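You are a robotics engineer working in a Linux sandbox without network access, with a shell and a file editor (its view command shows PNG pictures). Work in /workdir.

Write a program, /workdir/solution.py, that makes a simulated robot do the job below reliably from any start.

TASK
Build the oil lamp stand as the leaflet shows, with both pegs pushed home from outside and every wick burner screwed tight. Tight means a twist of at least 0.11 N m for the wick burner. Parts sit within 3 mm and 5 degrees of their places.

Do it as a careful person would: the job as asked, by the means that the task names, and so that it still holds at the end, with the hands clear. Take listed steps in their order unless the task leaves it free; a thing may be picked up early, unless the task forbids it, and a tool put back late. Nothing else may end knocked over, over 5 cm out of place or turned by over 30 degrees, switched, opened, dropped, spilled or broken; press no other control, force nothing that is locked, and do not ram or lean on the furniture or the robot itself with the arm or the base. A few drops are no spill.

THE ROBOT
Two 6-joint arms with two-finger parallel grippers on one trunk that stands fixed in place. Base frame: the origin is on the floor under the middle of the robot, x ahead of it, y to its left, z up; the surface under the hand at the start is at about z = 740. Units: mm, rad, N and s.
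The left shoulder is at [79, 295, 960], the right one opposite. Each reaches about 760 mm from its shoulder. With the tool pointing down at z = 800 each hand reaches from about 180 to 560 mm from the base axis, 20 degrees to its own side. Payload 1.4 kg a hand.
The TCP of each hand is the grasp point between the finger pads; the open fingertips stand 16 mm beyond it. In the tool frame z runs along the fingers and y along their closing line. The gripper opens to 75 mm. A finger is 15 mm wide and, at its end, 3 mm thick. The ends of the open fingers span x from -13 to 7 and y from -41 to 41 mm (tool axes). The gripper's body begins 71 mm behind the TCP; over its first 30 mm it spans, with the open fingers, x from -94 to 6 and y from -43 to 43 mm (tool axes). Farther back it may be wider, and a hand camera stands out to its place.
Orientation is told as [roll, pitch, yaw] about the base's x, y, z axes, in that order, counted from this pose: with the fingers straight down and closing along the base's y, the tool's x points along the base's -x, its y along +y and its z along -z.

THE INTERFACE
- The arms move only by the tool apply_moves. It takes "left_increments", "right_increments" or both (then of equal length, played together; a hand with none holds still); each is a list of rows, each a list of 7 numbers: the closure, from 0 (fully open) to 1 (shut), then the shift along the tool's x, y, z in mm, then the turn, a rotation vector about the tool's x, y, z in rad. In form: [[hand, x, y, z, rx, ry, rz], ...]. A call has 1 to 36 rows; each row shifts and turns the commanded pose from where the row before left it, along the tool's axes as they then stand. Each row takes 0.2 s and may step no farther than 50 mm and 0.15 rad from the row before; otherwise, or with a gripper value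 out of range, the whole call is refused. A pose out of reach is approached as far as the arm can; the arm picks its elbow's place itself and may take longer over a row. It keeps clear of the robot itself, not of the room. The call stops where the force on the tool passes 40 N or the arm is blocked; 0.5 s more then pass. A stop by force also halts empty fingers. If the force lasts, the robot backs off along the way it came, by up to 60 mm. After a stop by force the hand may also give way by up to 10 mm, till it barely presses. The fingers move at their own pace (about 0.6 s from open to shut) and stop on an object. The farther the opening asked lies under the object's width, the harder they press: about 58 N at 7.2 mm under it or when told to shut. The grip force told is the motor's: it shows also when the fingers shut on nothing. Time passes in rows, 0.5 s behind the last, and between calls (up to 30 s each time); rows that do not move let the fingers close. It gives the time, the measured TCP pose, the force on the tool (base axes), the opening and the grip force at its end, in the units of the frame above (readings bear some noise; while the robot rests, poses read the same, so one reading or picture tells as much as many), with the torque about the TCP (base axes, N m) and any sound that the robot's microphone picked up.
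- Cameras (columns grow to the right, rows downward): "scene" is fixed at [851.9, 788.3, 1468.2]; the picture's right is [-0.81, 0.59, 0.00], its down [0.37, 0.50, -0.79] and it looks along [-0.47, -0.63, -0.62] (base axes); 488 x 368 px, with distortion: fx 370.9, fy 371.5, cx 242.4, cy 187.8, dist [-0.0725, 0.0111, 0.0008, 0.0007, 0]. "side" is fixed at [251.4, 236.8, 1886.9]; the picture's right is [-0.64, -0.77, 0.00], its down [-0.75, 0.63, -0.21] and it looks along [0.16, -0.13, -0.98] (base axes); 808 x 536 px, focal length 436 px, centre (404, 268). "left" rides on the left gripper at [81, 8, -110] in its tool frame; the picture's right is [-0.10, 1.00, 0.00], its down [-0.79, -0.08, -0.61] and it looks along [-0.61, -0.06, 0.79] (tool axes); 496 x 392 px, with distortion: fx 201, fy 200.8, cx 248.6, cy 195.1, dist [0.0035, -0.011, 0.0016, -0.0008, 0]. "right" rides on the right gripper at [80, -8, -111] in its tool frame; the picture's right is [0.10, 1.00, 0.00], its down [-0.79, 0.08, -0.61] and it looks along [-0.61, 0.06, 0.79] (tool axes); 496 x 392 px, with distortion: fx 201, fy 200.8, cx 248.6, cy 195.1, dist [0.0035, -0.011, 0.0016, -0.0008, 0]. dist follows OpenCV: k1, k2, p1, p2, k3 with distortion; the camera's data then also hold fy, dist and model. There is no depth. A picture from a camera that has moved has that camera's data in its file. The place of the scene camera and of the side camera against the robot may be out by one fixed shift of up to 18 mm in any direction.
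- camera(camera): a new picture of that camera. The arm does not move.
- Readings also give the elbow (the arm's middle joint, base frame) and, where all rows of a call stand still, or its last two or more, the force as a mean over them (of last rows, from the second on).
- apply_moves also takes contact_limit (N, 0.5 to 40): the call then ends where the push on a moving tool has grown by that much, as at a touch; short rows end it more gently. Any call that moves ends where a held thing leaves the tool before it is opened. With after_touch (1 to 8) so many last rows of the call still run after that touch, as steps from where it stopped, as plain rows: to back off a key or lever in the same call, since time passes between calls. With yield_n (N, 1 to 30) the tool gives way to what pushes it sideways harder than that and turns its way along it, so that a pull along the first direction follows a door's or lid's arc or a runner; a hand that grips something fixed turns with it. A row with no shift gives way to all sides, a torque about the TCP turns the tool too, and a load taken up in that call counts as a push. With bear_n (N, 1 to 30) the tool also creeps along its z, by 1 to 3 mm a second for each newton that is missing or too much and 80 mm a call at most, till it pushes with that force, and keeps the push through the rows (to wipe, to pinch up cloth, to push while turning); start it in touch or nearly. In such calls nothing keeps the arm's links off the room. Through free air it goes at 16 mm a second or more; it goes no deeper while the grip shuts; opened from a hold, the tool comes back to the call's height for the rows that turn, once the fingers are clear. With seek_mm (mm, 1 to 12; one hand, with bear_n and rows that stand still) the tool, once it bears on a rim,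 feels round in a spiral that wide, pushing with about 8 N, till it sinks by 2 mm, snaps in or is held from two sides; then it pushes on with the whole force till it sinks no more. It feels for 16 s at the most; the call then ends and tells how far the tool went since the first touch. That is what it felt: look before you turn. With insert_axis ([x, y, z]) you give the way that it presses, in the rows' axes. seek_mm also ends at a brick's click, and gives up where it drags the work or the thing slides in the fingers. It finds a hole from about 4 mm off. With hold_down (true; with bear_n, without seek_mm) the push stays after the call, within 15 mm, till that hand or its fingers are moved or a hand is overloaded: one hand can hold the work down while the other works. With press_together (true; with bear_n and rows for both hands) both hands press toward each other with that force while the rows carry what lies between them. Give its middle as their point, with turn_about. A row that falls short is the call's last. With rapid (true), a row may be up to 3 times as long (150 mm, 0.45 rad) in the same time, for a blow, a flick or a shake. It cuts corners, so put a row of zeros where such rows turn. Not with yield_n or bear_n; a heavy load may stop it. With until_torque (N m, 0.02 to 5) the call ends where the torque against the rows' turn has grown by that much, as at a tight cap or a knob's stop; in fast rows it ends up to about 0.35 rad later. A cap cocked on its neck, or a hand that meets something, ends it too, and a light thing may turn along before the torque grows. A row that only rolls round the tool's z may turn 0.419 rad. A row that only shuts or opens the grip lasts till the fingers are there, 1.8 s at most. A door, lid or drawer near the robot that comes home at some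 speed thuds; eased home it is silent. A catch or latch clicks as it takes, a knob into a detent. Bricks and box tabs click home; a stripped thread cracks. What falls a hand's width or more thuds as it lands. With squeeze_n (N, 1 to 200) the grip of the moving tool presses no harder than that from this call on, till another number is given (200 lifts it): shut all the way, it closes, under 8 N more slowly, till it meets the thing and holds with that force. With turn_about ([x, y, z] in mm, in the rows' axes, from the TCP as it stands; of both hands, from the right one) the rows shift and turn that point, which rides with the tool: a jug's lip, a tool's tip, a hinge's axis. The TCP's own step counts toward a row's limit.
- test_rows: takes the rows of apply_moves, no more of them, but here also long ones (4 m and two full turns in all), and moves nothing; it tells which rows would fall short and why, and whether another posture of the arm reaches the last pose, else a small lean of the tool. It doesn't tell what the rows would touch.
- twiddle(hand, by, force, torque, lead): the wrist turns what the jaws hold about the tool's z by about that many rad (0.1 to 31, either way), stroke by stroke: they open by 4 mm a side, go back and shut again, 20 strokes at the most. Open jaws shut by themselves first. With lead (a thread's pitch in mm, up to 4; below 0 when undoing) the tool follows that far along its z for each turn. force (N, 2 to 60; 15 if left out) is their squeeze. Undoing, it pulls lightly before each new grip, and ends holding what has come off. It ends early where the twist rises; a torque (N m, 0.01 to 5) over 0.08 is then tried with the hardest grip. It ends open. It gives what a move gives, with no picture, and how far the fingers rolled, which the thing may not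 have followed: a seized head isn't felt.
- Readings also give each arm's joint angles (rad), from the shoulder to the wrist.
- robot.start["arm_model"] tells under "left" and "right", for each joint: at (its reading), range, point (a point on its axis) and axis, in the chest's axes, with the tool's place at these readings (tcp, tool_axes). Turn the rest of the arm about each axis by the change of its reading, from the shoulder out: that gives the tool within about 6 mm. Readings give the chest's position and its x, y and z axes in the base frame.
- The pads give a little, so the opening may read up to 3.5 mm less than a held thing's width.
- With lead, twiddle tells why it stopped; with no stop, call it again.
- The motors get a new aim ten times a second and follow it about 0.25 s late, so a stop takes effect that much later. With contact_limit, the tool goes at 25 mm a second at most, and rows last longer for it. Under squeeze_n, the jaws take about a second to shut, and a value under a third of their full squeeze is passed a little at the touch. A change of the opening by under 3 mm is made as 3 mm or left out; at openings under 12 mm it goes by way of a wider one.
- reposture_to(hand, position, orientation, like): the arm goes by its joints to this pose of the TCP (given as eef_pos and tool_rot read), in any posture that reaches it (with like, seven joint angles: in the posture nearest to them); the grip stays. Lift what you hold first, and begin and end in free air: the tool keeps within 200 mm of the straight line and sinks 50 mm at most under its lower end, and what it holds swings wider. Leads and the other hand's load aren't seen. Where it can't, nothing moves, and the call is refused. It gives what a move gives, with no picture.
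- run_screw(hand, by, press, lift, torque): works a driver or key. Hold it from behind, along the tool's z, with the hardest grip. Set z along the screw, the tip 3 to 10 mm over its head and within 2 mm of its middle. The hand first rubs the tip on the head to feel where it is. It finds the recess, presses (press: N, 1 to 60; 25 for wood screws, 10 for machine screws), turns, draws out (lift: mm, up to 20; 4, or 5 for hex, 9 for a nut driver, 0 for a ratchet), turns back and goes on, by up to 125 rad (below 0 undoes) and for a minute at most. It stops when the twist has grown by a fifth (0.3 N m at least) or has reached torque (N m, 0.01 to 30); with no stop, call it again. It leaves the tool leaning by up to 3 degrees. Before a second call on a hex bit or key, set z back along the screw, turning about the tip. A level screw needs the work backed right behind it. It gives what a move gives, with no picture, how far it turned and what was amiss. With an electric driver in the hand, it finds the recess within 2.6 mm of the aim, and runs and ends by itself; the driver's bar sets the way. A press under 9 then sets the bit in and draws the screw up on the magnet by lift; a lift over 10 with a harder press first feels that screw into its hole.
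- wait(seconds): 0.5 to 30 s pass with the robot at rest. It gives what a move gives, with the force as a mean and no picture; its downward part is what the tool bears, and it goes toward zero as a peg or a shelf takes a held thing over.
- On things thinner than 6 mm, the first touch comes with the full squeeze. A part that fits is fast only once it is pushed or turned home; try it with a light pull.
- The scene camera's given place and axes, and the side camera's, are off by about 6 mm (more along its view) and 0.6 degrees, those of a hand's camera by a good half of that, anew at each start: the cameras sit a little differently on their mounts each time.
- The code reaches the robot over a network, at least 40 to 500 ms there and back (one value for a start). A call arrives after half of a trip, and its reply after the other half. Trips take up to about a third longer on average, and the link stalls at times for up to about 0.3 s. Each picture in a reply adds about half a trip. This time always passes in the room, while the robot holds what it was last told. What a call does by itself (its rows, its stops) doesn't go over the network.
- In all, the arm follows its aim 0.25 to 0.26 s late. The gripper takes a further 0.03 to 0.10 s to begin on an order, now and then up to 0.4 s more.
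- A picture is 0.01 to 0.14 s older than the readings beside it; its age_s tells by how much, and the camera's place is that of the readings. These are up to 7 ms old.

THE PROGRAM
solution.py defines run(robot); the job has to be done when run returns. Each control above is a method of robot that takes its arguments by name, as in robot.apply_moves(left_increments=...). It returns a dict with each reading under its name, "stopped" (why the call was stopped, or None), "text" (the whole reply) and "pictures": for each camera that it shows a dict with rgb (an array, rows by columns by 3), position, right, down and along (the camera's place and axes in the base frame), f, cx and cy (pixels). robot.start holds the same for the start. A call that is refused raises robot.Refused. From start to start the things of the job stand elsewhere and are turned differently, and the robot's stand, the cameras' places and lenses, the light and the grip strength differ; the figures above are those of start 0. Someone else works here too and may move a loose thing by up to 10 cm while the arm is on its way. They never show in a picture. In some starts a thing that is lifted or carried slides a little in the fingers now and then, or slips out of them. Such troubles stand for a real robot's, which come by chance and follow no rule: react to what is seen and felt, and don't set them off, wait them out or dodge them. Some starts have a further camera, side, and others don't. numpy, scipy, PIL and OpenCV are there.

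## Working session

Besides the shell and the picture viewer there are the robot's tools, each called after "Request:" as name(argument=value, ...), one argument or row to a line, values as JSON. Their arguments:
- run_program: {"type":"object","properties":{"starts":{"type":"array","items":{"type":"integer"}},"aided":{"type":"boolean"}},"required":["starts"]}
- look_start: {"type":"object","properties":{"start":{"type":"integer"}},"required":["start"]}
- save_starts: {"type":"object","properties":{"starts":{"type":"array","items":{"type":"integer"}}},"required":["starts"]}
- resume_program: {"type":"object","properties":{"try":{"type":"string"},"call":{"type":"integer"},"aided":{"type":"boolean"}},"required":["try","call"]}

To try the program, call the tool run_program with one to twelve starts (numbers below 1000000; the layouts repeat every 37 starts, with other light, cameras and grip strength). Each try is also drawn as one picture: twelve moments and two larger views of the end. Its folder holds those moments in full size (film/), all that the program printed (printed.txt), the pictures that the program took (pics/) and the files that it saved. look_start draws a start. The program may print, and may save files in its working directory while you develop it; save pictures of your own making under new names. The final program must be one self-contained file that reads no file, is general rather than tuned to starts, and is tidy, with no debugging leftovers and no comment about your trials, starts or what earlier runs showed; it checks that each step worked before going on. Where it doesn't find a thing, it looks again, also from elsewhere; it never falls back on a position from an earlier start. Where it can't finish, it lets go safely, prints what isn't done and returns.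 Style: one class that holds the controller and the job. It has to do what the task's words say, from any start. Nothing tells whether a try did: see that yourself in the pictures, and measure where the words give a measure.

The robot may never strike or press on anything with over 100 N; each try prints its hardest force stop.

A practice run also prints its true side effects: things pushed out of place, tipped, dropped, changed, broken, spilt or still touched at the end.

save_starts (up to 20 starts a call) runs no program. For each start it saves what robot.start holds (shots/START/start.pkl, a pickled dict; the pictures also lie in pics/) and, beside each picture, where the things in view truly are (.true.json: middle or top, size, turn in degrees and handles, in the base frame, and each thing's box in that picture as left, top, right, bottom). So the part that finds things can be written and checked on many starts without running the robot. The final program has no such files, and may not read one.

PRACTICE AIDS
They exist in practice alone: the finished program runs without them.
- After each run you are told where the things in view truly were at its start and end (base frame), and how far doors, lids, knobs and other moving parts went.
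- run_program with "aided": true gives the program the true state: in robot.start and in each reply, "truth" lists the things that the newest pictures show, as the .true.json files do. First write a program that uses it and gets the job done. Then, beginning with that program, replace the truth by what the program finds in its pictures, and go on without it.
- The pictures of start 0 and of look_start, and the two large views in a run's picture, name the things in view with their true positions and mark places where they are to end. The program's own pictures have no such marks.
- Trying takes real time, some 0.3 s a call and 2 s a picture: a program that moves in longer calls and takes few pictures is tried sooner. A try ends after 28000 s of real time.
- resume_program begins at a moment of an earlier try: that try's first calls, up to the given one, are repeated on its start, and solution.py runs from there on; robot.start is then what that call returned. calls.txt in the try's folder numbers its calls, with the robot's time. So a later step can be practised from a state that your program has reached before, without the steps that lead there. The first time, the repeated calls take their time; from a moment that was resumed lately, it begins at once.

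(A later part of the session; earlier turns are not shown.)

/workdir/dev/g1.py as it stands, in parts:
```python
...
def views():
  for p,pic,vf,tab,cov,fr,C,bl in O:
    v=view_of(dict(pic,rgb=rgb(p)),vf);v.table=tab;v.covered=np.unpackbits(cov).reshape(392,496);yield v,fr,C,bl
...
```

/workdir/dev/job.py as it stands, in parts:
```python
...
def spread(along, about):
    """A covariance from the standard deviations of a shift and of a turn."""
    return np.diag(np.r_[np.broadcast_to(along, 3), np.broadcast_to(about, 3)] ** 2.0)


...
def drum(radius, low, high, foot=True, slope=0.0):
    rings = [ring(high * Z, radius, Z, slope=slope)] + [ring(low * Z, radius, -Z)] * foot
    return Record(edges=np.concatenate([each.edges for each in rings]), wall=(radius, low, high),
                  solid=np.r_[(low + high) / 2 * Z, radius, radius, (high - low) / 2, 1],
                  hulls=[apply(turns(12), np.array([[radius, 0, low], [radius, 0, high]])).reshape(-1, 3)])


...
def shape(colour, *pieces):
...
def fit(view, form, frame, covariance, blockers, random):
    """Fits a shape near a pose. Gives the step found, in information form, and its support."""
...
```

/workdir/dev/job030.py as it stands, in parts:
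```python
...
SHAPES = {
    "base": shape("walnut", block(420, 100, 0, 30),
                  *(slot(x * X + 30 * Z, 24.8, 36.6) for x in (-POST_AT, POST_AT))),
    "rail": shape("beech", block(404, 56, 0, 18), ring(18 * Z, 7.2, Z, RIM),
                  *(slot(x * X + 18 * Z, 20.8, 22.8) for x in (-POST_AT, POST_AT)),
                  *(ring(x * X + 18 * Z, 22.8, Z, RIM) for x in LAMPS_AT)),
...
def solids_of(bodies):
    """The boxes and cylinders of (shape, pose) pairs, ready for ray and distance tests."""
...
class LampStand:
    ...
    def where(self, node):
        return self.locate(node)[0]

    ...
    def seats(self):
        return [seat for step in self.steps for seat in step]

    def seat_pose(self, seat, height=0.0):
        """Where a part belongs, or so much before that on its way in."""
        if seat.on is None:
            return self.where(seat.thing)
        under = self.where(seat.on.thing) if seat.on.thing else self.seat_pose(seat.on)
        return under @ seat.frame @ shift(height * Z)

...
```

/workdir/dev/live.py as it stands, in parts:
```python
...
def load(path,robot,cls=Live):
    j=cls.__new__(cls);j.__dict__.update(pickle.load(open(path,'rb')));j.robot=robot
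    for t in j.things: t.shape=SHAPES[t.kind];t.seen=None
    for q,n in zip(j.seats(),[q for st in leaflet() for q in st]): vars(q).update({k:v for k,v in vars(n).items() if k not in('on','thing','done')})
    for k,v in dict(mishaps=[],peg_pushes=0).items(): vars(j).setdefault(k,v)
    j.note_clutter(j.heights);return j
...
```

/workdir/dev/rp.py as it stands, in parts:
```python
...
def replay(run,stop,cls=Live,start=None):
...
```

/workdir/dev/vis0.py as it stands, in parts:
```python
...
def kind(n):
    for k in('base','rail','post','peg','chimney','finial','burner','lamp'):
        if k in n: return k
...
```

```bash
cd /workdir && grep -v "  look\|  relax\| CK \|  tap\|  sink\|  feel\|  rail" runs/030_start15/ev.txt | cut -c1-190 | head -70; echo; grep -v "  look\|  relax\| CK \|  tap\|  sink\|  feel\|  rail\|stroke" runs/030_start6/ev.txt | cut -c1-150 | tail -50
```

```text
  35   67.8 map 0 148 1
  35   67.8 survey 19 missing []
  35   67.8 err [4.0, 5.8, 3.3, 4.1, 3.3, 2.2, 4.1, 2.9, 5.9, 3.9, 3.2, 3.6, 4.5, 3.0, 2.5, 3.0]
  35   67.8 MOVE post[562.0, -13.0, 740.0] right -> seat [458.0, -158.0, 748.0] w 24 tilt 30 30
  43   99.1   shut [23.4] [24]
  73  146.7   confirm post [0.4, -1.3, 0.1, 0.1, -0.1, -0.5] [0.1, -0.3, 0.2, 0.2, -0.0, -0.7]
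  73  146.7 MOVE post[560.0, 43.0, 740.0] left -> seat [459.0, 199.0, 748.0] w 24 tilt 30 30
  81  171.1   shut [23.4] [24]
 230  458.6 SETBACK Setback the post does not find its seat advance>carry_out>insert>enter
 230  458.6 RECOVER
 245  482.8   missing []
 245  482.8 MOVE post[563.0, 43.0, 744.0] left -> seat [459.0, 199.0, 748.0] w 36 tilt 40 40
 256  502.1   shut [35.4] [36]
 436  818.0 SETBACK Setback the post does not find its seat advance>carry_out>insert>enter
 436  818.0 RECOVER
 452  841.0   missing []
 452  841.0 MOVE post[567.0, 48.0, 741.0] left -> seat [460.0, 197.0, 748.0] w 24 tilt 30 30
 463  860.9   shut [23.4] [24]
 493  902.6   confirm post [-0.4, -1.7, -0.1, 0.6, -0.4, -0.2] [-0.3, -0.4, 0.2, 0.3, -0.2, -0.1]
 493  902.6 RAIL
 512  938.5   shut [55.8, 55.8] [56, 56]
 550  981.4   confirm rail [0.4, -1.0, 1.1, 0.0, -0.2, -0.0] [0.4, -0.8, 0.6, 0.1, -0.1, -0.0]
 550  981.4 MOVE peg[227.0, 0.0, 748.0] right -> seat [459.0, -150.0, 844.0] w 16 tilt 0 0
 560 1004.8   shut [15.0] [16]
 584 1041.0   confirm peg [-0.6, 0.2, 10.5, -0.5, -0.6, 0.1] [-0.1, 0.1, 10.3, -0.6, -0.6, 0.1]
 584 1041.0 MOVE peg[262.0, -50.0, 748.0] left -> seat [460.0, 190.0, 844.0] w 16 tilt 0 0
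 594 1066.0   shut [15.0] [16]
 616 1100.1   confirm peg [0.8, 0.3, 9.8, 0.1, -0.8, -0.0] [0.1, 0.1, 9.6, -0.1, -0.3, -0.1]
 616 1100.1 PUSH [[0.1, 0.1, 10.0, -0.5, -0.2, 0.1], [0.1, 0.1, 9.6, -0.1, -0.3, -0.1]]
 631 1127.4   press [(4, 7.4), (4, 11.4)]
 633 1130.6   press [(4, 0.3), (4, 0.7)]
 635 1133.8   press [(7, 0.2), (7, 0.7)]
 637 1136.9   press [(10, 3.1), (10, 18.1)]
 647 1163.6   pushed [[0.0, -0.1, 0.7, -0.2, -0.1, 0.2], [-0.1, -0.1, -1.3, 0.3, -0.3, 0.2]]
 647 1163.6 MOVE yellow[328.0, -261.0, 740.0] right -> seat [459.0, -28.0, 825.0] w 44 tilt 10 10
 655 1182.5   shut [43.0] [44]
 678 1216.0   confirm yellow [-0.9, -0.2, -1.1, -0.1, 0.2, 0.0] [-0.6, 0.1, -0.3, -0.1, -0.1, 0.0]
 678 1216.0 MOVE green[440.0, -259.0, 740.0] right -> seat [458.0, -105.0, 824.0] w 44 tilt 10 10
 687 1235.0   shut [42.9] [44]
 691 1237.2   STOP stopped in row 10 (right hand): the held thing left the tool; the commanded pose is now the measured one right joints allow a turn about the tool's z of: [1.92, -2.269] | 
 692 1242.3 SETBACK Setback the arm met something advance>carry_out>insert>travel>follow
 692 1242.3 RECOVER
 693 1243.2   LOSE green[448.0, -237.0, 871.0] let_go
 712 1287.8   missing []
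 712 1287.8 MOVE yellow[326.0, 468.0, 740.0] left -> seat [459.0, 68.0, 825.0] w 44 tilt 10 10
 721 1306.5   shut [42.9] [44]
 739 1334.2   confirm yellow [-0.7, -1.5, -1.5, 0.3, -0.6, 0.0] [-0.1, -0.4, -0.0, 0.1, -0.1, 0.0]
 739 1334.2 MOVE green[581.0, 174.0, 740.0] left -> seat [458.0, -105.0, 825.0] w 44 tilt 45 45
 746 1350.7   shut [42.9] [44]
 767 1385.5   confirm green [-1.9, -0.3, 0.2, -0.3, 1.2, 0.0] [-0.5, 0.2, 0.1, -0.1, 0.1, 0.0]
 767 1385.5 MOVE green[449.0, -297.0, 762.0] right -> seat [460.0, 145.0, 824.0] w 44 tilt 10 80
 774 1408.4   shut [42.6] [44]
 939 1711.0 SETBACK Setback the green does not find its seat advance>carry_out>insert>enter
 939 1711.0 RECOVER
 953 1735.7   missing []
 953 1735.7 MOVE green[454.0, -305.0, 763.0] right -> seat [460.0, 146.0, 824.0] w 44 tilt 24 70
 962 1753.0   shut [42.9] [44]
1107 2014.5 SETBACK Setback the green does not find its seat advance>carry_out>insert>enter
1107 2014.5 RECOVER
1116 2031.0   LOSE chimney[395.0, -346.0, 740.0] weed
1129 2063.4   missing []
1129 2063.4 MOVE green[458.0, -305.0, 763.0] right -> seat [461.0, 145.0, 824.0] w 18 tilt 18 80
1136 2079.6   shut [0.0] [18]
1136 2079.6 SETBACK Setback the fingers missed the green advance>carry_out>pick>shut_on
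1136 2079.6 RECOVER
1140 2085.4   missing []
1140 2085.4 MOVE green[458.0, -305.0, 763.0] right -> stop [295.0, -191.0, 762.0] w 44 tilt 35 30
1149 2115.3   shut [42.7] [44]
1164 2137.7 MOVE green[299.0, -190.0, 763.0] right -> seat [461.0, 145.0, 824.0] w 44 tilt 34 56
1172 2157.0   shut [42.9] [44]

1034 2196.2 SETBACK Setback the chimney does not sit right advance>carry_out>insert>confirm
1034 2196.2 RECOVER
1037 2201.4   missing []
1037 2201.4 MOVE chimney[574.0, 227.0, 740.0] left -> seat [472.0, 99.0, 866.0] w 38 tilt 20 20
1045 2216.2   shut [36.8] [38]
1049 2219.4 SETBACK Setback no clear way for the left arm advance>carry_out>insert>travel>route
1049 2219.4 RECOVER
1061 2237.3   missing []
1061 2237.3 MOVE chimney[256.0, -155.0, 740.0] right -> seat [462.0, -152.0, 866.0] w 38 tilt 10 10
1071 2263.9   shut [37.6] [38]
1088 2292.7   confirm chimney [0.8, -1.0, 0.6, -0.2, -0.6, 0.0] [0.7, -1.1, 0.1, 0.0, -0.1, 0.0]
1088 2292.7 MOVE chimney[572.0, 228.0, 739.0] left -> seat [472.0, 99.0, 866.0] w 38 tilt 20 20
1093 2309.1   LOSE chimney[572.0, 227.0, 740.0] check
1093 2309.1 SETBACK Setback the chimney is not where it was advance>carry_out>pick>approach>check
1093 2309.1 RECOVER
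1122 2405.4   missing []
1122 2405.4 MOVE chimney[475.0, 95.0, 866.0] left -> seat [472.0, 99.0, 866.0] w 38 tilt 21 20
1130 2420.9   shut [37.6] [38]
1156 2458.8   confirm chimney [-1.7, -0.9, -1.5, -0.3, 0.6, 0.0] [-0.7, 0.4, -0.2, -0.1, 0.1, 0.0]
1156 2458.8 MOVE chimney[572.0, 229.0, 740.0] left -> seat [469.0, 23.0, 866.0] w 38 tilt 20 20
1168 2481.4   shut [37.6] [38]
1198 2537.0   confirm chimney [-2.5, -1.3, -0.9, 1.2, -1.1, 0.0] [-2.7, 0.6, -0.1, 2.9, 0.7, -0.0]
1198 2537.0 SETBACK Setback the chimney does not sit right advance>carry_out>insert>confirm
1198 2537.0 RECOVER
1201 2542.7   missing []
1201 2542.7 MOVE chimney[469.0, 19.0, 866.0] left -> seat [470.0, 22.0, 866.0] w 38 tilt 18 20
1209 2559.2   shut [38.0] [38]
1228 2585.5   confirm chimney [0.1, 0.6, -0.2, 0.7, -0.4, 0.0] [0.1, 0.4, 0.0, 0.1, -0.1, 0.0]
1228 2585.5 MOVE finial[568.0, -130.0, 740.0] right -> seat [467.0, -26.0, 825.0] w 14 tilt 30 30
1237 2611.8   shut [12.8] [14]
1258 2651.2 SETBACK Setback out of the right arm's reach advance>carry_out>insert>enter>align>settle>glide>through
1258 2651.2 RECOVER
1260 2655.7 SETBACK Setback out of the right arm's reach recover>let_go>set_down>travel
1260 2655.7 RECOVER
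1262 2657.6 SETBACK Setback out of the right arm's reach recover>let_go>set_down>travel
1262 2657.6 RECOVER
1264 2659.5 SETBACK Setback out of the right arm's reach recover>let_go>set_down>travel
1264 2659.5 RECOVER
1266 2661.4 SETBACK Setback out of the right arm's reach recover>let_go>set_down>travel
1266 2661.4 RECOVER
1268 2663.3 SETBACK Setback out of the right arm's reach recover>let_go>set_down>travel
1268 2663.3 RECOVER
1270 2665.1 SETBACK Setback out of the right arm's reach recover>let_go>set_down>travel
1270 2665.1 RECOVER
1272 2667.0 SETBACK Setback out of the right arm's reach recover>let_go>set_down>travel
1272 2667.0 RECOVER
1274 2668.9 SETBACK Setback out of the right arm's reach recover>let_go>set_down>travel
1274 2668.9 RECOVER
1276 2670.8 SETBACK Setback out of the right arm's reach recover>let_go>set_down>travel
1278 2672.7 END ['finial']
```

```bash
cd /workdir && cat dev/dbg.py dev/q1.py dev/g1.py | cut -c1-220; cat dev/dry.py | cut -c1-200
```

```text
import sys,pickle,time;sys.path[:0]=['/workdir/dev','/workdir']
from job import *
import job
from mont import mont
np.set_printoptions(precision=2,suppress=True,linewidth=200)
def kind_of(n):
    for k in('base','rail','post','peg','chimney','finial','burner','green','yellow'):
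        if k in n: return k
def true_frame(t):
    k=kind_of(t['name']);R=spin(np.radians(t['yaw'])*Z);c=np.array(t['centre'],float)
    if t['tilt']>45: R=R@spin(Y*np.pi/2*(-1 if k=='peg' else 1));return shift(c-R[:3,2]*t['size'][2]/2)@R
    return shift([c[0],c[1],t['foot_top_z'][0]])@R
def overlay(j,view,scale=2,flip=True,label=''):
    im=cv2.resize(view.image[:,:,::-1].clip(0,255).astype(np.uint8),None,fx=scale,fy=scale,interpolation=cv2.INTER_CUBIC)
    for t in j.things:
        s=edge_samples(view,t.shape,j.where(t),j.blockers(t));col=(0,255,0) if t.seen and t.seen.good else (0,0,255)
        for u in s.pixels: cv2.circle(im,tuple(((u+.5)*scale-.5).round().astype(int)),1 if scale>2 else 0,col,-1)
    c,_=cv2.findContours(cv2.resize(view.covered,None,fx=scale,fy=scale,interpolation=cv2.INTER_NEAREST),cv2.RETR_LIST,cv2.CHAIN_APPROX_NONE);cv2.drawContours(im,c,-1,(255,128,0),1)
    if flip: im=im[::-1,::-1].copy()
    cv2.putText(im,label,(4,16),0,.55,(0,255,255),1);return im

def truth_of(s):
    import json
    T=json.load(open(f'/workdir/shots/{s%37}/pics/000_scene.true.json'))['things'];out=[];n=0
    for t in T:
        F=true_frame(t);k=kind_of(t['name'])
        if k=='peg':
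            n+=1
            if n==2: F=F@shift(52*Z)@spin(np.pi*X)
        out.append((k,F))
    return out
class Tap:
    """logs all calls"""
    def __init__(s,r): s.r=r;s.start=r.start;s.Refused=r.Refused;s.log=[];s.n=0
    def __getattr__(s,name):
        def f(**k):
            o=getattr(s.r,name)(**k);s.n+=1
            c={q:v for q,v in o.items() if q!='pictures'};c['pictures']={n:{q:v for q,v in p.items() if q!='rgb'} for n,p in o.get('pictures',{}).items()}
            s.log=s.log[-20:]+[(name,k,c)]
            with open('log.pkl','ab') as f: pickle.dump((name,k,c),f)
            return o
        return f
def seed_truth(j,s):
    for k,T in truth_of(s): j.new_thing(k,T,spread([1,1,.1],[.001,.001,.012])).trusted=True
def startno():
    import os;return int(os.getcwd().split('start')[-1].split('_')[0])
def F(x,n=1): return np.round(np.array(x,float),n).tolist()
def shot(j,v,name,scale=2): cv2.imwrite(name+'.png',overlay(j,v,scale,label=name))
def warmup(j):
    for a in j.arms:
        v=j.snap(a,j.robot.start['pictures'][a.name]);j.calibrate_camera(v);j.track(v)
    for a in j.arms:
        for p,h,t in(((300,380,980),10,15),((330,200,960),-25,20),((400,330,960),-50,10),((300,400,1000),10,15)):
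            j.travel(a,aimed(np.array(p)*[1,a.side,1],np.radians(h)*a.side,np.radians(t)));j.look(a)
def save(j,name):
    r=j.robot;pickle.dump(({k:v for k,v in vars(j).items() if k!='robot'}),open(f'ck_{name}.pkl','wb'));print('CK',name,'call',r.n+getattr(j,'n0',0),'t',j.reading['clock'])
def restore(robot,path,cls=None):
    j=(cls or LampStand).__new__((cls or LampStand));j.__dict__.update(pickle.load(open(path,'rb')));j.robot=Tap(robot)
    for a in j.arms:
        if not hasattr(a,'image'): a.image=j.new_node(spread(0,0),parent=None,frame=np.eye(4))
    for t in j.things: t.shape=SHAPES[t.kind]
    return j
def sd(j,a,b): 
    _,J=j.relative(a,b);return F(np.sqrt(np.diag(J@j.covariance@J.T))*[1,1,1,1e3,1e3,1e3],2)
def D(a,b): return F(difference(a,b)*[1,1,1,57.3,57.3,57.3])
def txt(o): return ' | '.join(l for l in o['text'].split('\n') if not l.startswith(('left_','right_','chest','clock')))[:300]

def kinds(j,k): return [t for t in j.things if t.kind==k]
def park(j,a): j.travel(a,aimed([280,420*a.side,1000],.2*a.side,.25))
def tap_insert(j,a,seat,depth,name,tries=4,seek=True):
    th=a.load;at=lambda h:seat()@shift(h*Z);rel=lambda:F((inverse(seat())@j.where(th))[:3,3])+D(j.where(th),seat())[3:]
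    j.travel(a,j.carrying(a,at(depth+20)));j.check_load(a)
    for k in range(tries):
        j.align(a,lambda:at(depth+2.5),.5);r0=rel()
        if k==0: shot(j,j.look(a),name+'_h')
        j.glide(a,j.carrying(a,at(depth-4)),5,learn=False);print(name,'tap',r0,rel())
        if rel()[2]<depth-2.2: return rel
        if k<tries-1: j.glide(a,j.carrying(a,at(depth+2.5)))
    if seek:
        o=j.take(j.robot.apply_moves(**{a.name+'_increments':[[1,0,0,0,0,0,0]]*3},bear_n=10,seek_mm=3,insert_axis=(-seat()[:3,2]@j.where(a.tool)[:3,:3]).tolist()));print(txt(o)[50:],rel());j.relax(a)
    return rel

def feel(j,a,seat,rim,name):
    th=a.load;at=lambda h:seat()@shift(h*Z);rel=lambda:F((inverse(seat())@j.where(th))[:3,3])+D(j.where(th),seat())[3:]
    j.travel(a,j.carrying(a,at(rim+20)));j.check_load(a);j.align(a,lambda:at(rim+4),.9,2);r0=rel();shot(j,j.look(a),name+'_h')
    j.glide(a,j.carrying(a,at(rim-6)),5,learn=False);print(name,'tap',r0,rel());touch=rel()[2]
    if touch<rim-3: return rel
    for r0,r1 in((1,2.5),(2.5,4),(4,5.5),(5.5,7)):
        ang=np.linspace(0,6*np.pi,33);r=np.linspace(r0,r1,33);pts=np.c_[r*np.cos(ang),r*np.sin(ang),np.full(33,touch-3.5)]
        j.send([(a,j.with_lead(a,j.through(a,j.carrying(a,seat()@shift(pts)))[1:]))]);print(' spiral',r1,rel())
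        if rel()[2]<touch-2: break
    return rel
def sink(j,a,seat,h,pace=6):
    j.glide(a,shift(seat()[:3,2]*(h-(inverse(seat())@j.where(a.load))[2,3]))@j.where(a.tool),pace,learn=False)

def load_log(run):
    import glob,os
    d=glob.glob(f'/workdir/runs/{run}*')[0];L=[]
    with open(d+'/log.pkl','rb') as f:
        while True:
            try: L.append(pickle.load(f))
            except EOFError: break
    P=sorted(glob.glob(d+'/pics/*.png'),key=lambda p:int(os.path.basename(p).split('_')[0]))
    return d,L,P
def rgb(p): return cv2.imread(p)[:,:,::-1].copy()
from live import *
def calls(run):
    d=glob.glob(f'/workdir/runs/{run}*')[0];L=[]
    with open(d+'/log.pkl','rb') as f:
        while True:
            try: L.append(pickle.load(f))
            except EOFError: break
    return d,L
def ckload(d,n): return load(glob.glob(f'{d}/ck_{n}_*')[0],None)
if __name__=='__main__':
  for run,ck,ns,side in(('026_start27',241,range(230,239),0),('026_start6',301,range(278,286),1)):
    d,L=calls(run);j=ckload(d,ck);a=j.arms[side]
    for n in ns:
        name,k,o=L[n-1]
        if name=="camera": continue
        j.take(o);C,R=j.balls(a,a.joints,j.gap(a))
        out=[]
        for nm,b in [(t.kind,[(t.shape,j.where(t))]) for t in j.things]+[('trunk',TRUNK)]:
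            dd=distance(C,solids_of(b))-R
            if dd.min()<15: i=dd.argmin();out.append((nm,round(float(dd.min()),1),F(apply(inverse(j.where(a.tool)),C[i][None])[0],0),R[i]))
        print(n,name,F(j.where(a.tool)[:3,3]),o[a.name+'_force'],o[a.name+'_ft_torque'],out,txt(o)[:150] if name=='apply_moves' else '')
    print(F(j.where(a.tool)[:3,:3],2),F(j.where(a.camera)[:3,3]))
from rp import *
O=pickle.load(open('/workdir/v/glass.pkl','rb'));R=[]
def views():
  for p,pic,vf,tab,cov,fr,C,bl in O:
    v=view_of(dict(pic,rgb=rgb(p)),vf);v.table=tab;v.covered=np.unpackbits(cov).reshape(392,496);yield v,fr,C,bl
if __name__=='__main__':
  for v,fr,C,bl in views():
    sm=edge_samples(v,SHAPES['chimney'],fr,bl);off,w=find_edges(v,sm,'glass',4);rng=np.linalg.norm(fr[:3,3]+31*Z-v.frame[:3,3])
    px=np.linalg.norm(np.einsum('ni,nia->na',sm.normals,sm.motion)[:,:3],axis=1)
    h=-sm.motion[:,:,3:5].reshape(-1,4)@np.zeros(4)
    up=unit(sm.motion[:,:,2]);wall=np.abs((up*sm.normals).sum(1))<.15
    top=(up*sm.normals).sum(1)>.6;bot=(up*sm.normals).sum(1)<-.6
    m=lambda k:np.median((off/px)[k&(w>.15)]) if (k&(w>.15)).sum()>3 else np.nan
    R.append((rng,m(wall&(sm.sort==OUTLINE)),m(top&(sm.sort==OUTLINE)),m(bot&(sm.sort==OUTLINE)),m(sm.sort==CREASE),np.median(w[wall]) if wall.any() else np.nan))
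  R=np.array(R)
  for lo,hi in((0,170),(170,220),(220,300),(300,400),(400,900)):
    k=(R[:,0]>lo)&(R[:,0]<=hi);print(lo,hi,k.sum(),'wall top bot crease w',np.nanmedian(R[k,1:],0),'sd',np.nanstd(R[k,1:],0))
from dbg import *
import os,traceback
class Refused(Exception): pass
class Dry(LampStand):
    def init(s,L):
        s.reading=dict(s.reading);s.out=[];s.worst=[];s.L=L;s.gaps={a.name:75. for a in s.arms};s.npic=0;s.nmove=0
        for a in s.arms: a.lead=a.lead*0
    def survey(s): pass
    def gap(s,a): return s.gaps[a.name]
    def relax(s,a): a.aim=a.joints
    def look(s,a,picture=None):
        s.npic+=1
        for t in s.things: t.seen=Record(good=True,share=1,count=50,colour=1,support=1)
    def hunt(s): return []
    def with_lead(s,a,path): return np.array(path)
    def send(s,aims,**o):
        s.nmove+=1
        for a,p in aims: a.aim=a.joints=np.array(p[-1])
        return True
    def follow(s,ways,pace,learn=True):
        for a,w in ways:
            if a.closure!=getattr(a,'c0',0): s.gaps[a.name]=75*(1-a.closure);a.c0=a.closure
        s.nmove+=1;who=[f.name for f in traceback.extract_stack()[:-1] if f.filename.endswith('job.py') and f.name not in('build','advance','carry_out')]
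        for a,w in ways:
            P=np.concatenate([np.linspace(p,q,int(np.linalg.norm((p-q)*SWEEP)/6)+2) for p,q in zip(w,w[1:])])
            skip=[a.load]+[t for t in s.things if t is getattr(s,'gripped',None) or ('push_pegs' in who and t.kind=='peg')]
            o=s.other(a);c,r=s.balls(o,o.joints,s.gap(o));C,R=s.balls(a,P[::3] if len(ways)==1 else P[:1],s.gap(a))
            arms=(np.linalg.norm(C[:,R>10][:,:,None]-c[r>10],axis=-1)-R[R>10][:,None]-r[r>10]).min()
            room=s.clearance(a,P,s.gap(a),solids_of(s.bodies(*skip)+TRUNK)).min()
            if room<0.5 or arms<10: s.worst.append(f'{">".join(who)}:{getattr(s,"now","")} {room:.1f}/{arms:.0f}')
        for a,w in ways: a.aim=a.joints=np.array(w[-1])
    def fingers(s,arms,gap,**o):
        for a in arms: s.gaps[a.name]=gap if gap else 30.;s.reading[a.name+'_finger_force']=0;a.closure=a.c0=1-gap/75+1e-6
        if gap: s.gripped=None
    def travel(s,a,tool,gap=None,alone=True):
        super().travel(a,tool,gap,alone)
    def shut_on(s,arms,t,widths):
        s.gripped=t
        for a,w in zip(arms,widths): s.gaps[a.name]=w;a.closure=a.c0=1.00001
    def press(s,p): pass
    def sink(s,a,seat,h): super().sink(a,seat,max(h,seat.short))
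    def glide(s,a,tool,pace=12.,learn=True):
        if a.load and sys._getframe(1).f_code.co_name=='set_down': tool=shift(2*Z)@tool
        super().glide(a,tool,pace,learn)
    def move_rail(s,rail,*fr,pace=12.):
        if pace==8 and (inverse(s.seat_pose(s.steps[2][0]))@fr[0])[2,3]<0: fr=[shift(3*Z)@fr[0]]
        super().move_rail(rail,*fr,pace=pace)
    def stroke(s,a,tools,force,point):
        s.gripped=[t for t in s.things if t.kind=='burner' and np.linalg.norm(s.where(t)[:3,3]-point)<1][0]
        s.follow([(a,s.through(a,tools))],10);return .25
    def note_stroke(s,*v): s.strokes+=1
    def screw(s,seat):
        s.strokes=0;s.now='screw';super().screw(seat);s.out.append(f's{s.strokes}')
    def push_pegs(s,seats):
        s.now='push'
        for q in seats: q.thing.frame=q.frame@shift(12*Z)
        p=s.press
        def press(x):
            for a,f,_ in x:
                q=max(seats,key=lambda q:s.seat_pose(q)[1,3]*a.side);h=s.offset(q.thing,q)[2];q.thing.frame=q.frame;s.glide(a,shift(unit(f)*h)@s.where(a.tool))
        s.press=press
        try: super().push_pegs(seats)
        finally: del s.press
    def carry_out(s,m):
        s.now=m.thing.kind;g=(s.where(m.thing)@m.turn@m.grip)
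        s.out.append(f'{m.thing.kind[:2]}{m.arm.name[0].upper()}{"" if m.end.seat else "*"}');super().carry_out(m)
    def fit_rail(s,*a): s.now='rail';super().fit_rail(*a)
def make(r):
    j=Dry(Record(start=pickle.load(open(f'/workdir/shots/{r%37}/start.pkl','rb')),Refused=Refused));j.init(r)
    p=f'/workdir/v/lay{r%37}.pkl'
    if os.path.exists(p): j.table_top,h,T=pickle.load(open(p,'rb'))
    else:
        T=truth_of(r);B=T[0][1];G=CELLS[:,:,0];h=288.*((G[...,0]>B[0,3]+225)&(abs(G[...,1]-B[1,3]+20)<210))
        j.table_top=ndimage.distance_transform_edt(np.pad((G[...,0]>{394:140}.get(0,B[0,3]-290))&(abs(G[...,1])<600),1))[1:-1,1:-1]*CELL
        if r%37==22: T=[(k,f) if k!='finial' else [q for q in pickle.load(open('/workdir/v/map59.pkl','rb'))[2] if q[0]=='finial'][0] for k,f in T]
        while sum(k=='burner' for k,f in T)<4:
            S=solids_of([(SHAPES[k],f) for k,f in T]);P=np.array([[x,y,750.] for x in range(300,460,20) for y in(-420,-380,-340,340,420,380)]);T.append(('burner',shift(P[distance(P,S).argmax()]-10*Z))
    for k,f in T: j.new_thing(k,f,spread(.1,.001)).trusted=True
    j.note_clutter(h)
    for a in j.arms: a.joints=a.aim=j.reach(a,aimed([300,390*a.side,972],.1*a.side,.1))
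    return j
if __name__=='__main__':
  import io,collections
  for r in eval(sys.argv[1]):
    j=make(r);t0=time.time();b=io.StringIO()
    try:
        with contextlib.redirect_stdout(b): j.build();j.finish()
    except Exception: traceback.print_exc()
    c=collections.Counter(b.getvalue().strip().split('\n'));W={}
    for w in j.worst: k,v=w.rsplit(' ',1);W[k]=min(W.get(k,v),v,key=lambda v:float(v.split('/')[0]))
    print(r,f'{time.time()-t0:.0f}s p{j.npic} m{j.nmove}',' '.join(j.out),'|',[(k[:70],n) for k,n in c.items() if 'built' not in k] or 'ok',W or '',flush=True)
```

```bash
cd /workdir && cat > dev/g2.py <<'E'
from g1 import *
import job
rnd=np.random.default_rng(0)
def run(form,tag):
    R=[]
    for v,fr,C,bl in views():
        f=fit(v,form,fr,C+spread([1,1,.1],.002),bl,rnd)
        if not f: continue
        rng=np.linalg.norm(fr[:3,3]+31*Z-v.frame[:3,3])
        R.append((rng,f.support,f.weakest,f.colour,f.bare,np.linalg.norm(f.step[:2]),f.share,f.count))
    R=np.array(R);print(tag)
    for lo,hi in((0,170),(170,220),(220,300),(300,400),(400,900)):
        k=(R[:,0]>lo)&(R[:,0]<=hi)&(R[:,6]>.6);print(' ',lo,hi,k.sum(),*[f'{n} {F(np.percentile(R[k,i],[5,25,50,95]),2)}' for i,n in enumerate(['','sup','weak','col','bare','step']) if i])
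if __name__=='__main__':
  for r in (19,18.5,18):
    d=drum(19,0,62);d.wall=(r,0,62);run(shape('glass',d),r)
E
./py dev/g2.py
```

```text
19
  0 170 15 sup [0.59, 0.66, 0.72, 0.81] weak [0.47, 0.58, 0.65, 0.76] col [0.48, 0.69, 0.72, 0.89] bare [0.09, 0.16, 0.24, 0.5] step [0.06, 0.16, 0.28, 0.72]
  170 220 21 sup [0.41, 0.54, 0.66, 0.81] weak [0.3, 0.45, 0.58, 0.77] col [0.5, 0.61, 0.78, 0.86] bare [0.12, 0.14, 0.2, 0.49] step [0.09, 0.16, 0.33, 1.23]
  220 300 50 sup [0.38, 0.59, 0.68, 0.84] weak [0.34, 0.53, 0.65, 0.8] col [0.59, 0.65, 0.78, 1.0] bare [0.0, 0.06, 0.18, 0.4] step [0.04, 0.11, 0.31, 0.79]
  300 400 62 sup [0.54, 0.6, 0.72, 0.86] weak [0.45, 0.55, 0.69, 0.83] col [0.77, 0.81, 0.93, 1.0] bare [0.0, 0.0, 0.05, 0.19] step [0.04, 0.16, 0.39, 1.26]
  400 900 65 sup [0.48, 0.72, 0.8, 0.95] weak [0.44, 0.64, 0.75, 0.92] col [0.95, 1.0, 1.0, 1.0] bare [0.0, 0.0, 0.0, 0.03] step [0.06, 0.16, 0.26, 0.74]
18.5
  0 170 15 sup [0.6, 0.65, 0.71, 0.81] weak [0.51, 0.55, 0.67, 0.79] col [0.5, 0.75, 0.82, 0.96] bare [0.03, 0.08, 0.15, 0.49] step [0.11, 0.4, 0.49, 1.5]
  170 220 21 sup [0.5, 0.63, 0.68, 0.83] weak [0.49, 0.57, 0.63, 0.8] col [0.51, 0.63, 0.89, 0.93] bare [0.04, 0.06, 0.09, 0.48] step [0.06, 0.21, 0.48, 1.45]
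  220 300 50 sup [0.54, 0.64, 0.71, 0.86] weak [0.48, 0.59, 0.66, 0.81] col [0.6, 0.68, 0.85, 1.0] bare [0.0, 0.02, 0.11, 0.39] step [0.1, 0.16, 0.36, 0.94]
  300 400 62 sup [0.56, 0.69, 0.73, 0.91] weak [0.53, 0.61, 0.69, 0.88] col [0.82, 0.88, 0.97, 1.0] bare [0.0, 0.0, 0.03, 0.15] step [0.15, 0.35, 0.55, 1.25]
  400 900 65 sup [0.47, 0.74, 0.86, 0.97] weak [0.44, 0.67, 0.78, 0.95] col [0.95, 1.0, 1.0, 1.0] bare [0.0, 0.0, 0.0, 0.03] step [0.08, 0.21, 0.31, 0.92]
18
  0 170 15 sup [0.51, 0.64, 0.8, 0.85] weak [0.43, 0.57, 0.71, 0.82] col [0.52, 0.8, 0.89, 0.97] bare [0.02, 0.03, 0.09, 0.47] step [0.24, 0.36, 0.85, 1.97]
  170 220 21 sup [0.57, 0.68, 0.77, 0.86] weak [0.45, 0.59, 0.72, 0.84] col [0.53, 0.67, 0.94, 0.97] bare [0.02, 0.03, 0.05, 0.46] step [0.22, 0.43, 0.5, 1.36]
  220 300 50 sup [0.6, 0.67, 0.75, 0.87] weak [0.42, 0.63, 0.7, 0.84] col [0.6, 0.7, 0.93, 1.0] bare [0.0, 0.01, 0.05, 0.38] step [0.11, 0.25, 0.48, 1.01]
  300 400 62 sup [0.63, 0.7, 0.8, 0.94] weak [0.62, 0.64, 0.75, 0.88] col [0.87, 0.94, 0.99, 1.0] bare [0.0, 0.0, 0.01, 0.09] step [0.26, 0.42, 0.57, 1.49]
  400 900 65 sup [0.48, 0.76, 0.86, 0.98] weak [0.44, 0.69, 0.78, 0.96] col [0.96, 1.0, 1.0, 1.0] bare [0.0, 0.0, 0.0, 0.03] step [0.08, 0.21, 0.36, 1.11]
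```

```bash
cd /workdir && cat > dev/g3.py <<'E'
from g2 import *
for r,rr,lo,hi in ((17.6,19,0,62),(18,18,0,62),(18,18,-1,63),(18,18.5,-.5,62.5),(18,19,0,62.5)):
    d=drum(rr,lo,hi);d.wall=(r,0,62);run(shape('glass',d),(r,rr,lo,hi))
E
./py dev/g3.py | cut -c1-75
```

```text
(17.6, 19, 0, 62)
  0 170 15 sup [0.62, 0.67, 0.7, 0.86] weak [0.55, 0.6, 0.68, 0.84] col [0.
  170 220 21 sup [0.64, 0.71, 0.8, 0.87] weak [0.44, 0.65, 0.75, 0.86] col 
  220 300 50 sup [0.65, 0.74, 0.81, 0.92] weak [0.41, 0.71, 0.78, 0.91] col
  300 400 62 sup [0.7, 0.76, 0.85, 0.95] weak [0.65, 0.76, 0.81, 0.9] col [
  400 900 65 sup [0.5, 0.79, 0.86, 0.98] weak [0.45, 0.69, 0.78, 0.96] col 
(18, 18, 0, 62)
  0 170 15 sup [0.55, 0.59, 0.68, 0.81] weak [0.31, 0.54, 0.68, 0.78] col [
  170 220 21 sup [0.59, 0.68, 0.71, 0.79] weak [0.29, 0.59, 0.67, 0.76] col
  220 300 50 sup [0.5, 0.6, 0.65, 0.81] weak [0.28, 0.51, 0.6, 0.79] col [0
  300 400 62 sup [0.47, 0.61, 0.7, 0.91] weak [0.52, 0.58, 0.67, 0.86] col 
  400 900 65 sup [0.45, 0.75, 0.87, 0.98] weak [0.46, 0.66, 0.77, 0.95] col
(18, 18, -1, 63)
  0 170 15 sup [0.57, 0.74, 0.76, 0.83] weak [0.55, 0.71, 0.72, 0.82] col [
  170 220 21 sup [0.6, 0.7, 0.74, 0.83] weak [0.54, 0.63, 0.67, 0.78] col [
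  220 300 50 sup [0.54, 0.63, 0.71, 0.83] weak [0.42, 0.57, 0.65, 0.79] col
  300 400 62 sup [0.58, 0.64, 0.71, 0.88] weak [0.53, 0.59, 0.65, 0.82] col
  400 900 65 sup [0.45, 0.73, 0.84, 0.98] weak [0.42, 0.61, 0.72, 0.94] col
(18, 18.5, -0.5, 62.5)
  0 170 15 sup [0.5, 0.62, 0.72, 0.84] weak [0.43, 0.56, 0.69, 0.8] col [0.
  170 220 21 sup [0.46, 0.66, 0.74, 0.86] weak [0.29, 0.54, 0.71, 0.83] col
  220 300 50 sup [0.54, 0.61, 0.67, 0.85] weak [0.3, 0.55, 0.65, 0.83] col 
  300 400 62 sup [0.59, 0.66, 0.75, 0.92] weak [0.57, 0.63, 0.69, 0.87] col
  400 900 65 sup [0.46, 0.74, 0.85, 0.98] weak [0.45, 0.67, 0.76, 0.95] col
(18, 19, 0, 62.5)
  0 170 15 sup [0.58, 0.73, 0.82, 0.88] weak [0.45, 0.61, 0.73, 0.85] col [
  170 220 21 sup [0.59, 0.73, 0.8, 0.9] weak [0.51, 0.62, 0.74, 0.87] col [
  220 300 50 sup [0.61, 0.67, 0.75, 0.89] weak [0.39, 0.63, 0.71, 0.88] col
  300 400 62 sup [0.64, 0.72, 0.8, 0.94] weak [0.62, 0.65, 0.74, 0.89] col 
  400 900 65 sup [0.49, 0.76, 0.85, 0.98] weak [0.45, 0.66, 0.76, 0.95] col
```

```bash
cd /workdir && grep "load chimney" runs/030_start2/ev.txt runs/030_start6/ev.txt | sed 's/runs.030_//; s/\[.*\] load/ load/' | cut -c1-150 | awk 'NR%2==0' | head -50
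```

```text
start2/ev.txt: 902 1782.3   look l check_load>sight 1/0   load chimney sup0.88 n65 col0.74 w0.87 step[-0.1, -0.2, 0.2, 0.1, -0.1, 0.0]
start2/ev.txt: 907 1794.5   look l check_load>sight 17/0   load chimney sup0.67 n66 col0.95 w0.64 step[0.0, 0.0, 0.2, -0.0, -0.0, -0.0]
start2/ev.txt: 914 1802.1   look l check_load>sight 16/1 ['chimney:0.56/0.86/0.45/b0.1']  load chimney sup0.80 n65 col0.95 w0.71 step[-0.0, 0.0, 0.1, 
start2/ev.txt: 950 1876.8   look r check_load>sight 1/0   load chimney sup0.62 n73 col0.78 w0.33 step[-0.0, -0.2, 1.6, -0.1, -0.2, 0.0]
start2/ev.txt: 954 1885.6   look r check_load>sight 16/1 ['burner:0.61/0.07/0.63/b0.0']  load chimney sup0.60 n72 col0.93 w0.50 step[-0.0, -0.1, -0.1,
start2/ev.txt: 980 1926.8   look r carry_out>pick 15/2 ['burner:0.50/0.08/0.48/b0.0', 'burner:0.48/0.09/0.45/b0.0']  load chimney sup0.69 n50 col1.00 
start2/ev.txt: 985 1931.5   look r check_load>sight 16/1 ['burner:0.60/0.15/0.63/b0.0']  load chimney sup0.77 n76 col0.94 w0.76 step[-0.3, 0.1, 0.2, 0
start2/ev.txt: 992 1940.5   look r check_load>sight 14/3 ['burner:0.51/0.06/0.50/b0.0', 'burner:0.60/0.15/0.53/b0.0', 'chimney:0.49/0.93/0.46/b0.0']  
start2/ev.txt:1009 1965.8   look r check_load>sight 1/0   load chimney sup0.84 n83 col0.79 w0.81 step[0.7, 0.0, -0.3, -0.1, 0.1, 0.0]
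start2/ev.txt:1015 1976.5   look r check_load>sight 13/2 ['burner:0.49/0.13/0.44/b0.0', 'burner:0.42/0.12/0.38/b0.0']  load chimney sup0.73 n82 col0.9
start2/ev.txt:1032 2007.9   look l carry_out>pick 5/0   load chimney sup0.56 n77 col0.84 w0.44 step[1.3, -0.3, -0.6, 0.3, 0.1, -0.1]
start2/ev.txt:1036 2015.3   look l check_load>sight 11/3 ['burner:0.52/0.14/0.46/b0.0', 'burner:0.52/0.03/0.49/b0.0', 'burner:0.47/0.00/0.50/b0.0']  l
start2/ev.txt:1045 2025.7   look l check_load>sight 13/3 ['burner:0.45/0.22/0.36/b0.0', 'burner:0.60/0.01/0.62/b0.0', 'burner:0.51/0.00/0.53/b0.0']  l
start6/ev.txt: 963 2072.9   look r carry_out>pick 6/0   load chimney sup0.81 n78 col0.78 w0.77 step[0.2, -0.6, -0.3, -0.3, 0.1, 0.0]
start6/ev.txt: 967 2082.4   look r check_load>sight 16/0   load chimney sup0.60 n75 col0.99 w0.60 step[0.1, 0.2, 0.1, 0.0, -0.0, -0.0]
start6/ev.txt: 976 2094.4   look r check_load>sight 15/0   load chimney sup0.57 n76 col0.99 w0.51 step[-0.1, 0.0, 0.1, -0.1, 0.1, -0.0]
start6/ev.txt:1002 2138.4   look l carry_out>pick 3/0   load chimney sup0.83 n65 col0.66 w0.78 step[-1.3, -0.8, 0.3, -0.1, 0.0, -0.0]
start6/ev.txt:1006 2149.2   look l check_load>sight 16/1 ['burner:0.46/0.00/0.45/b0.0']  load chimney sup0.67 n65 col0.94 w0.65 step[0.1, -0.1, 0.1, -
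start6/ev.txt:1017 2164.2   look l check_load>sight 13/3 ['peg:0.50/0.97/0.21/b0.0', 'burner:0.52/0.00/0.51/b0.0', 'burner:0.55/0.26/0.54/b0.0']  load
start6/ev.txt:1046 2216.2   look l carry_out>pick 3/0   load chimney sup0.81 n75 col0.93 w0.78 step[1.8, -0.4, -2.8, 0.1, -0.2, -0.0]
start6/ev.txt:1053 2225.2   look l check_load>sight 3/0   load chimney sup0.74 n75 col0.99 w0.74 step[0.4, -0.1, -0.1, 0.0, -0.2, 0.0]
start6/ev.txt:1072 2263.9   look r carry_out>pick 6/1 ['burner:0.61/0.07/0.60/b0.0']  load chimney sup0.92 n69 col0.73 w0.92 step[-0.1, -1.0, 0.6, -0.
start6/ev.txt:1076 2274.3   look r check_load>sight 15/2 ['burner:0.58/0.13/0.59/b0.0', 'burner:0.53/0.04/0.50/b0.0']  load chimney sup0.66 n69 col0.8
start6/ev.txt:1081 2281.3   look r check_load>sight 15/2 ['burner:0.62/0.14/0.64/b0.0', 'burner:0.56/0.04/0.57/b0.0']  load chimney sup0.64 n69 col0.8
start6/ev.txt:1131 2420.9   look l carry_out>pick 11/4 ['peg:0.47/0.95/0.48/b0.0', 'burner:0.58/0.14/0.51/b0.0', 'burner:0.40/0.00/0.41/b0.0', 'burner
start6/ev.txt:1135 2426.1   look l check_load>sight 14/4 ['burner:0.41/0.00/0.31/b0.0', 'chimney:0.41/0.98/0.39/b0.0', 'burner:0.52/0.00/0.48/b0.0']  
start6/ev.txt:1145 2441.8   look l check_load>sight 11/4 ['peg:0.49/0.78/0.32/b0.0', 'burner:0.27/0.11/0.20/b0.0', 'burner:0.49/0.00/0.48/b0.0', 'burn
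start6/ev.txt:1169 2481.4   look l carry_out>pick 4/0   load chimney sup0.81 n75 col0.76 w0.77 step[0.6, 0.9, 0.4, 0.0, -0.3, -0.0]
start6/ev.txt:1173 2490.0   look l check_load>sight 13/3 ['burner:0.40/0.04/0.37/b0.0', 'burner:0.47/0.01/0.51/b0.0', 'burner:0.55/0.04/0.60/b0.0']  l
start6/ev.txt:1183 2503.9   look l check_load>sight 14/4 ['burner:0.41/0.08/0.37/b0.0', 'burner:0.49/0.00/0.49/b0.0', 'chimney:0.47/0.72/0.37/b0.0', '
start6/ev.txt:1210 2559.2   look l carry_out>pick 12/4 ['burner:0.43/0.09/0.36/b0.0', 'burner:0.51/0.00/0.49/b0.0', 'burner:0.49/0.00/0.48/b0.0', 'bur
start6/ev.txt:1214 2564.4   look l check_load>sight 12/4 ['burner:0.36/0.04/0.35/b0.0', 'burner:0.48/0.00/0.50/b0.0', 'chimney:0.46/0.77/0.35/b0.0', '
start6/ev.txt:1221 2574.2   look l check_load>sight 13/4 ['burner:0.47/0.09/0.44/b0.0', 'burner:0.55/0.00/0.54/b0.0', 'chimney:0.46/0.71/0.39/b0.1', '
```

```bash
cd /workdir && cp dev/job.py dev/job030.py && cat > dev/ab.py <<'E'
from rp import *
d=drum(19,0,62.3);d.wall=(17.7,0,62);GL=shape('glass',d)
R=[]
class L(Live):
    def look(s,a,picture=None):
        v=super().look(a,picture)
        if s.robot.i%3==0 and s.steps[2][0].thing:
            rnd=np.random.default_rng(0)
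            for q in s.seats()[1:]:
                if not q.on.thing or (a.load and a.load.kind==q.kind): continue
                if q.thing is None and any(t.parent is q.on.thing and t.kind==q.kind and not t.seat for t in s.things): continue
                bl=solids_of([(t.shape,s.where(t)) for t in s.things if t is not q.thing and (t.kind!='chimney' or t.seat)])
                fr=s.where(q.thing) if q.thing else s.seat_pose(q)
                f=fit(v,GL if q.kind=='chimney' else SHAPES[q.kind],fr,spread(1.5,.025),bl,rnd)
                if f and f.share>.6 and f.count>18: R.append((q.kind.replace('green','lamp').replace('yellow','lamp'),bool(q.thing),f.support,f.weakest,f.colour,f.bare,np.linalg.norm(fr[:3,3]-v.frame[:3,3])))
        return v
run=sys.argv[1]
for st,sp in eval(sys.argv[2]): replay(run,sp,L,st)
pickle.dump(R,open(f'/workdir/v/ab_{run}.pkl','wb'))
E
grep " CK " runs/030_start6/ev.txt | awk '{printf $4" "}'; echo; (./py dev/ab.py 030_start2 "[(146,400),(888,1090)]" > /tmp/a1.txt 2>&1 &  ./py dev/ab.py 030_start6 "[(200,480),(950,1250)]" > /tmp/a2.txt 2>&1; wait); tail -3 /tmp/a1.txt /tmp/a2.txt
cat > /tmp/st.py <<'E'
import pickle,numpy as np
R=sum([pickle.load(open(f'/workdir/v/ab_030_start{s}.pkl','rb')) for s in (2,6)],[])
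for k in ('post','rail','peg','lamp','burner','chimney','finial'):
  for p in (True,False):
    A=np.array([r[2:] for r in R if r[0]==k and r[1]==p])
    if len(A): print(k,p,len(A),*[f'{n} {np.round(np.percentile(A[:,i],[2,10,50,90,98]),2).tolist()}' for i,n in enumerate(['sup','weak','col'])])
E
./py /tmp/st.py
```

```text
35 35 58 115 169 199 222 274 306 338 379 423 468 503 610 637 723 753 841 880 954 987 1037 1061 1088 1122 1156 1201 1228 1278 
post True 1 sup [0.89, 0.89, 0.89, 0.89, 0.89] weak [0.9, 0.9, 0.9, 0.9, 0.9] col [0.93, 0.93, 0.93, 0.93, 0.93]
rail True 27 sup [0.85, 0.85, 0.89, 0.95, 0.96] weak [0.76, 0.8, 0.87, 0.94, 0.95] col [0.84, 0.87, 0.93, 0.98, 0.98]
peg True 12 sup [0.47, 0.64, 0.7, 0.85, 0.86] weak [0.46, 0.58, 0.64, 0.82, 0.86] col [0.82, 0.85, 0.9, 0.98, 0.99]
lamp True 27 sup [0.6, 0.61, 0.75, 0.82, 0.89] weak [0.51, 0.58, 0.72, 0.82, 0.86] col [0.42, 0.44, 0.6, 0.74, 0.81]
lamp False 17 sup [0.17, 0.22, 0.25, 0.43, 0.52] weak [0.15, 0.22, 0.29, 0.36, 0.43] col [0.0, 0.0, 0.01, 0.1, 0.13]
burner True 56 sup [0.4, 0.6, 0.78, 0.91, 0.92] weak [0.43, 0.54, 0.75, 0.89, 0.92] col [0.03, 0.08, 0.64, 0.76, 0.85]
burner False 24 sup [0.11, 0.12, 0.21, 0.36, 0.41] weak [0.13, 0.15, 0.2, 0.37, 0.42] col [0.0, 0.0, 0.01, 0.38, 0.64]
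chimney True 15 sup [0.62, 0.65, 0.74, 0.83, 0.9] weak [0.53, 0.57, 0.66, 0.83, 0.9] col [0.9, 0.91, 0.97, 1.0, 1.0]
chimney False 44 sup [0.13, 0.17, 0.28, 0.41, 0.47] weak [0.09, 0.15, 0.21, 0.39, 0.44] col [0.12, 0.29, 0.53, 0.74, 0.98]
finial False 18 sup [0.14, 0.19, 0.28, 0.35, 0.39] weak [0.16, 0.18, 0.29, 0.36, 0.39] col [0.17, 0.22, 0.38, 0.62, 0.67]tail: option used in invalid context -- 3
```

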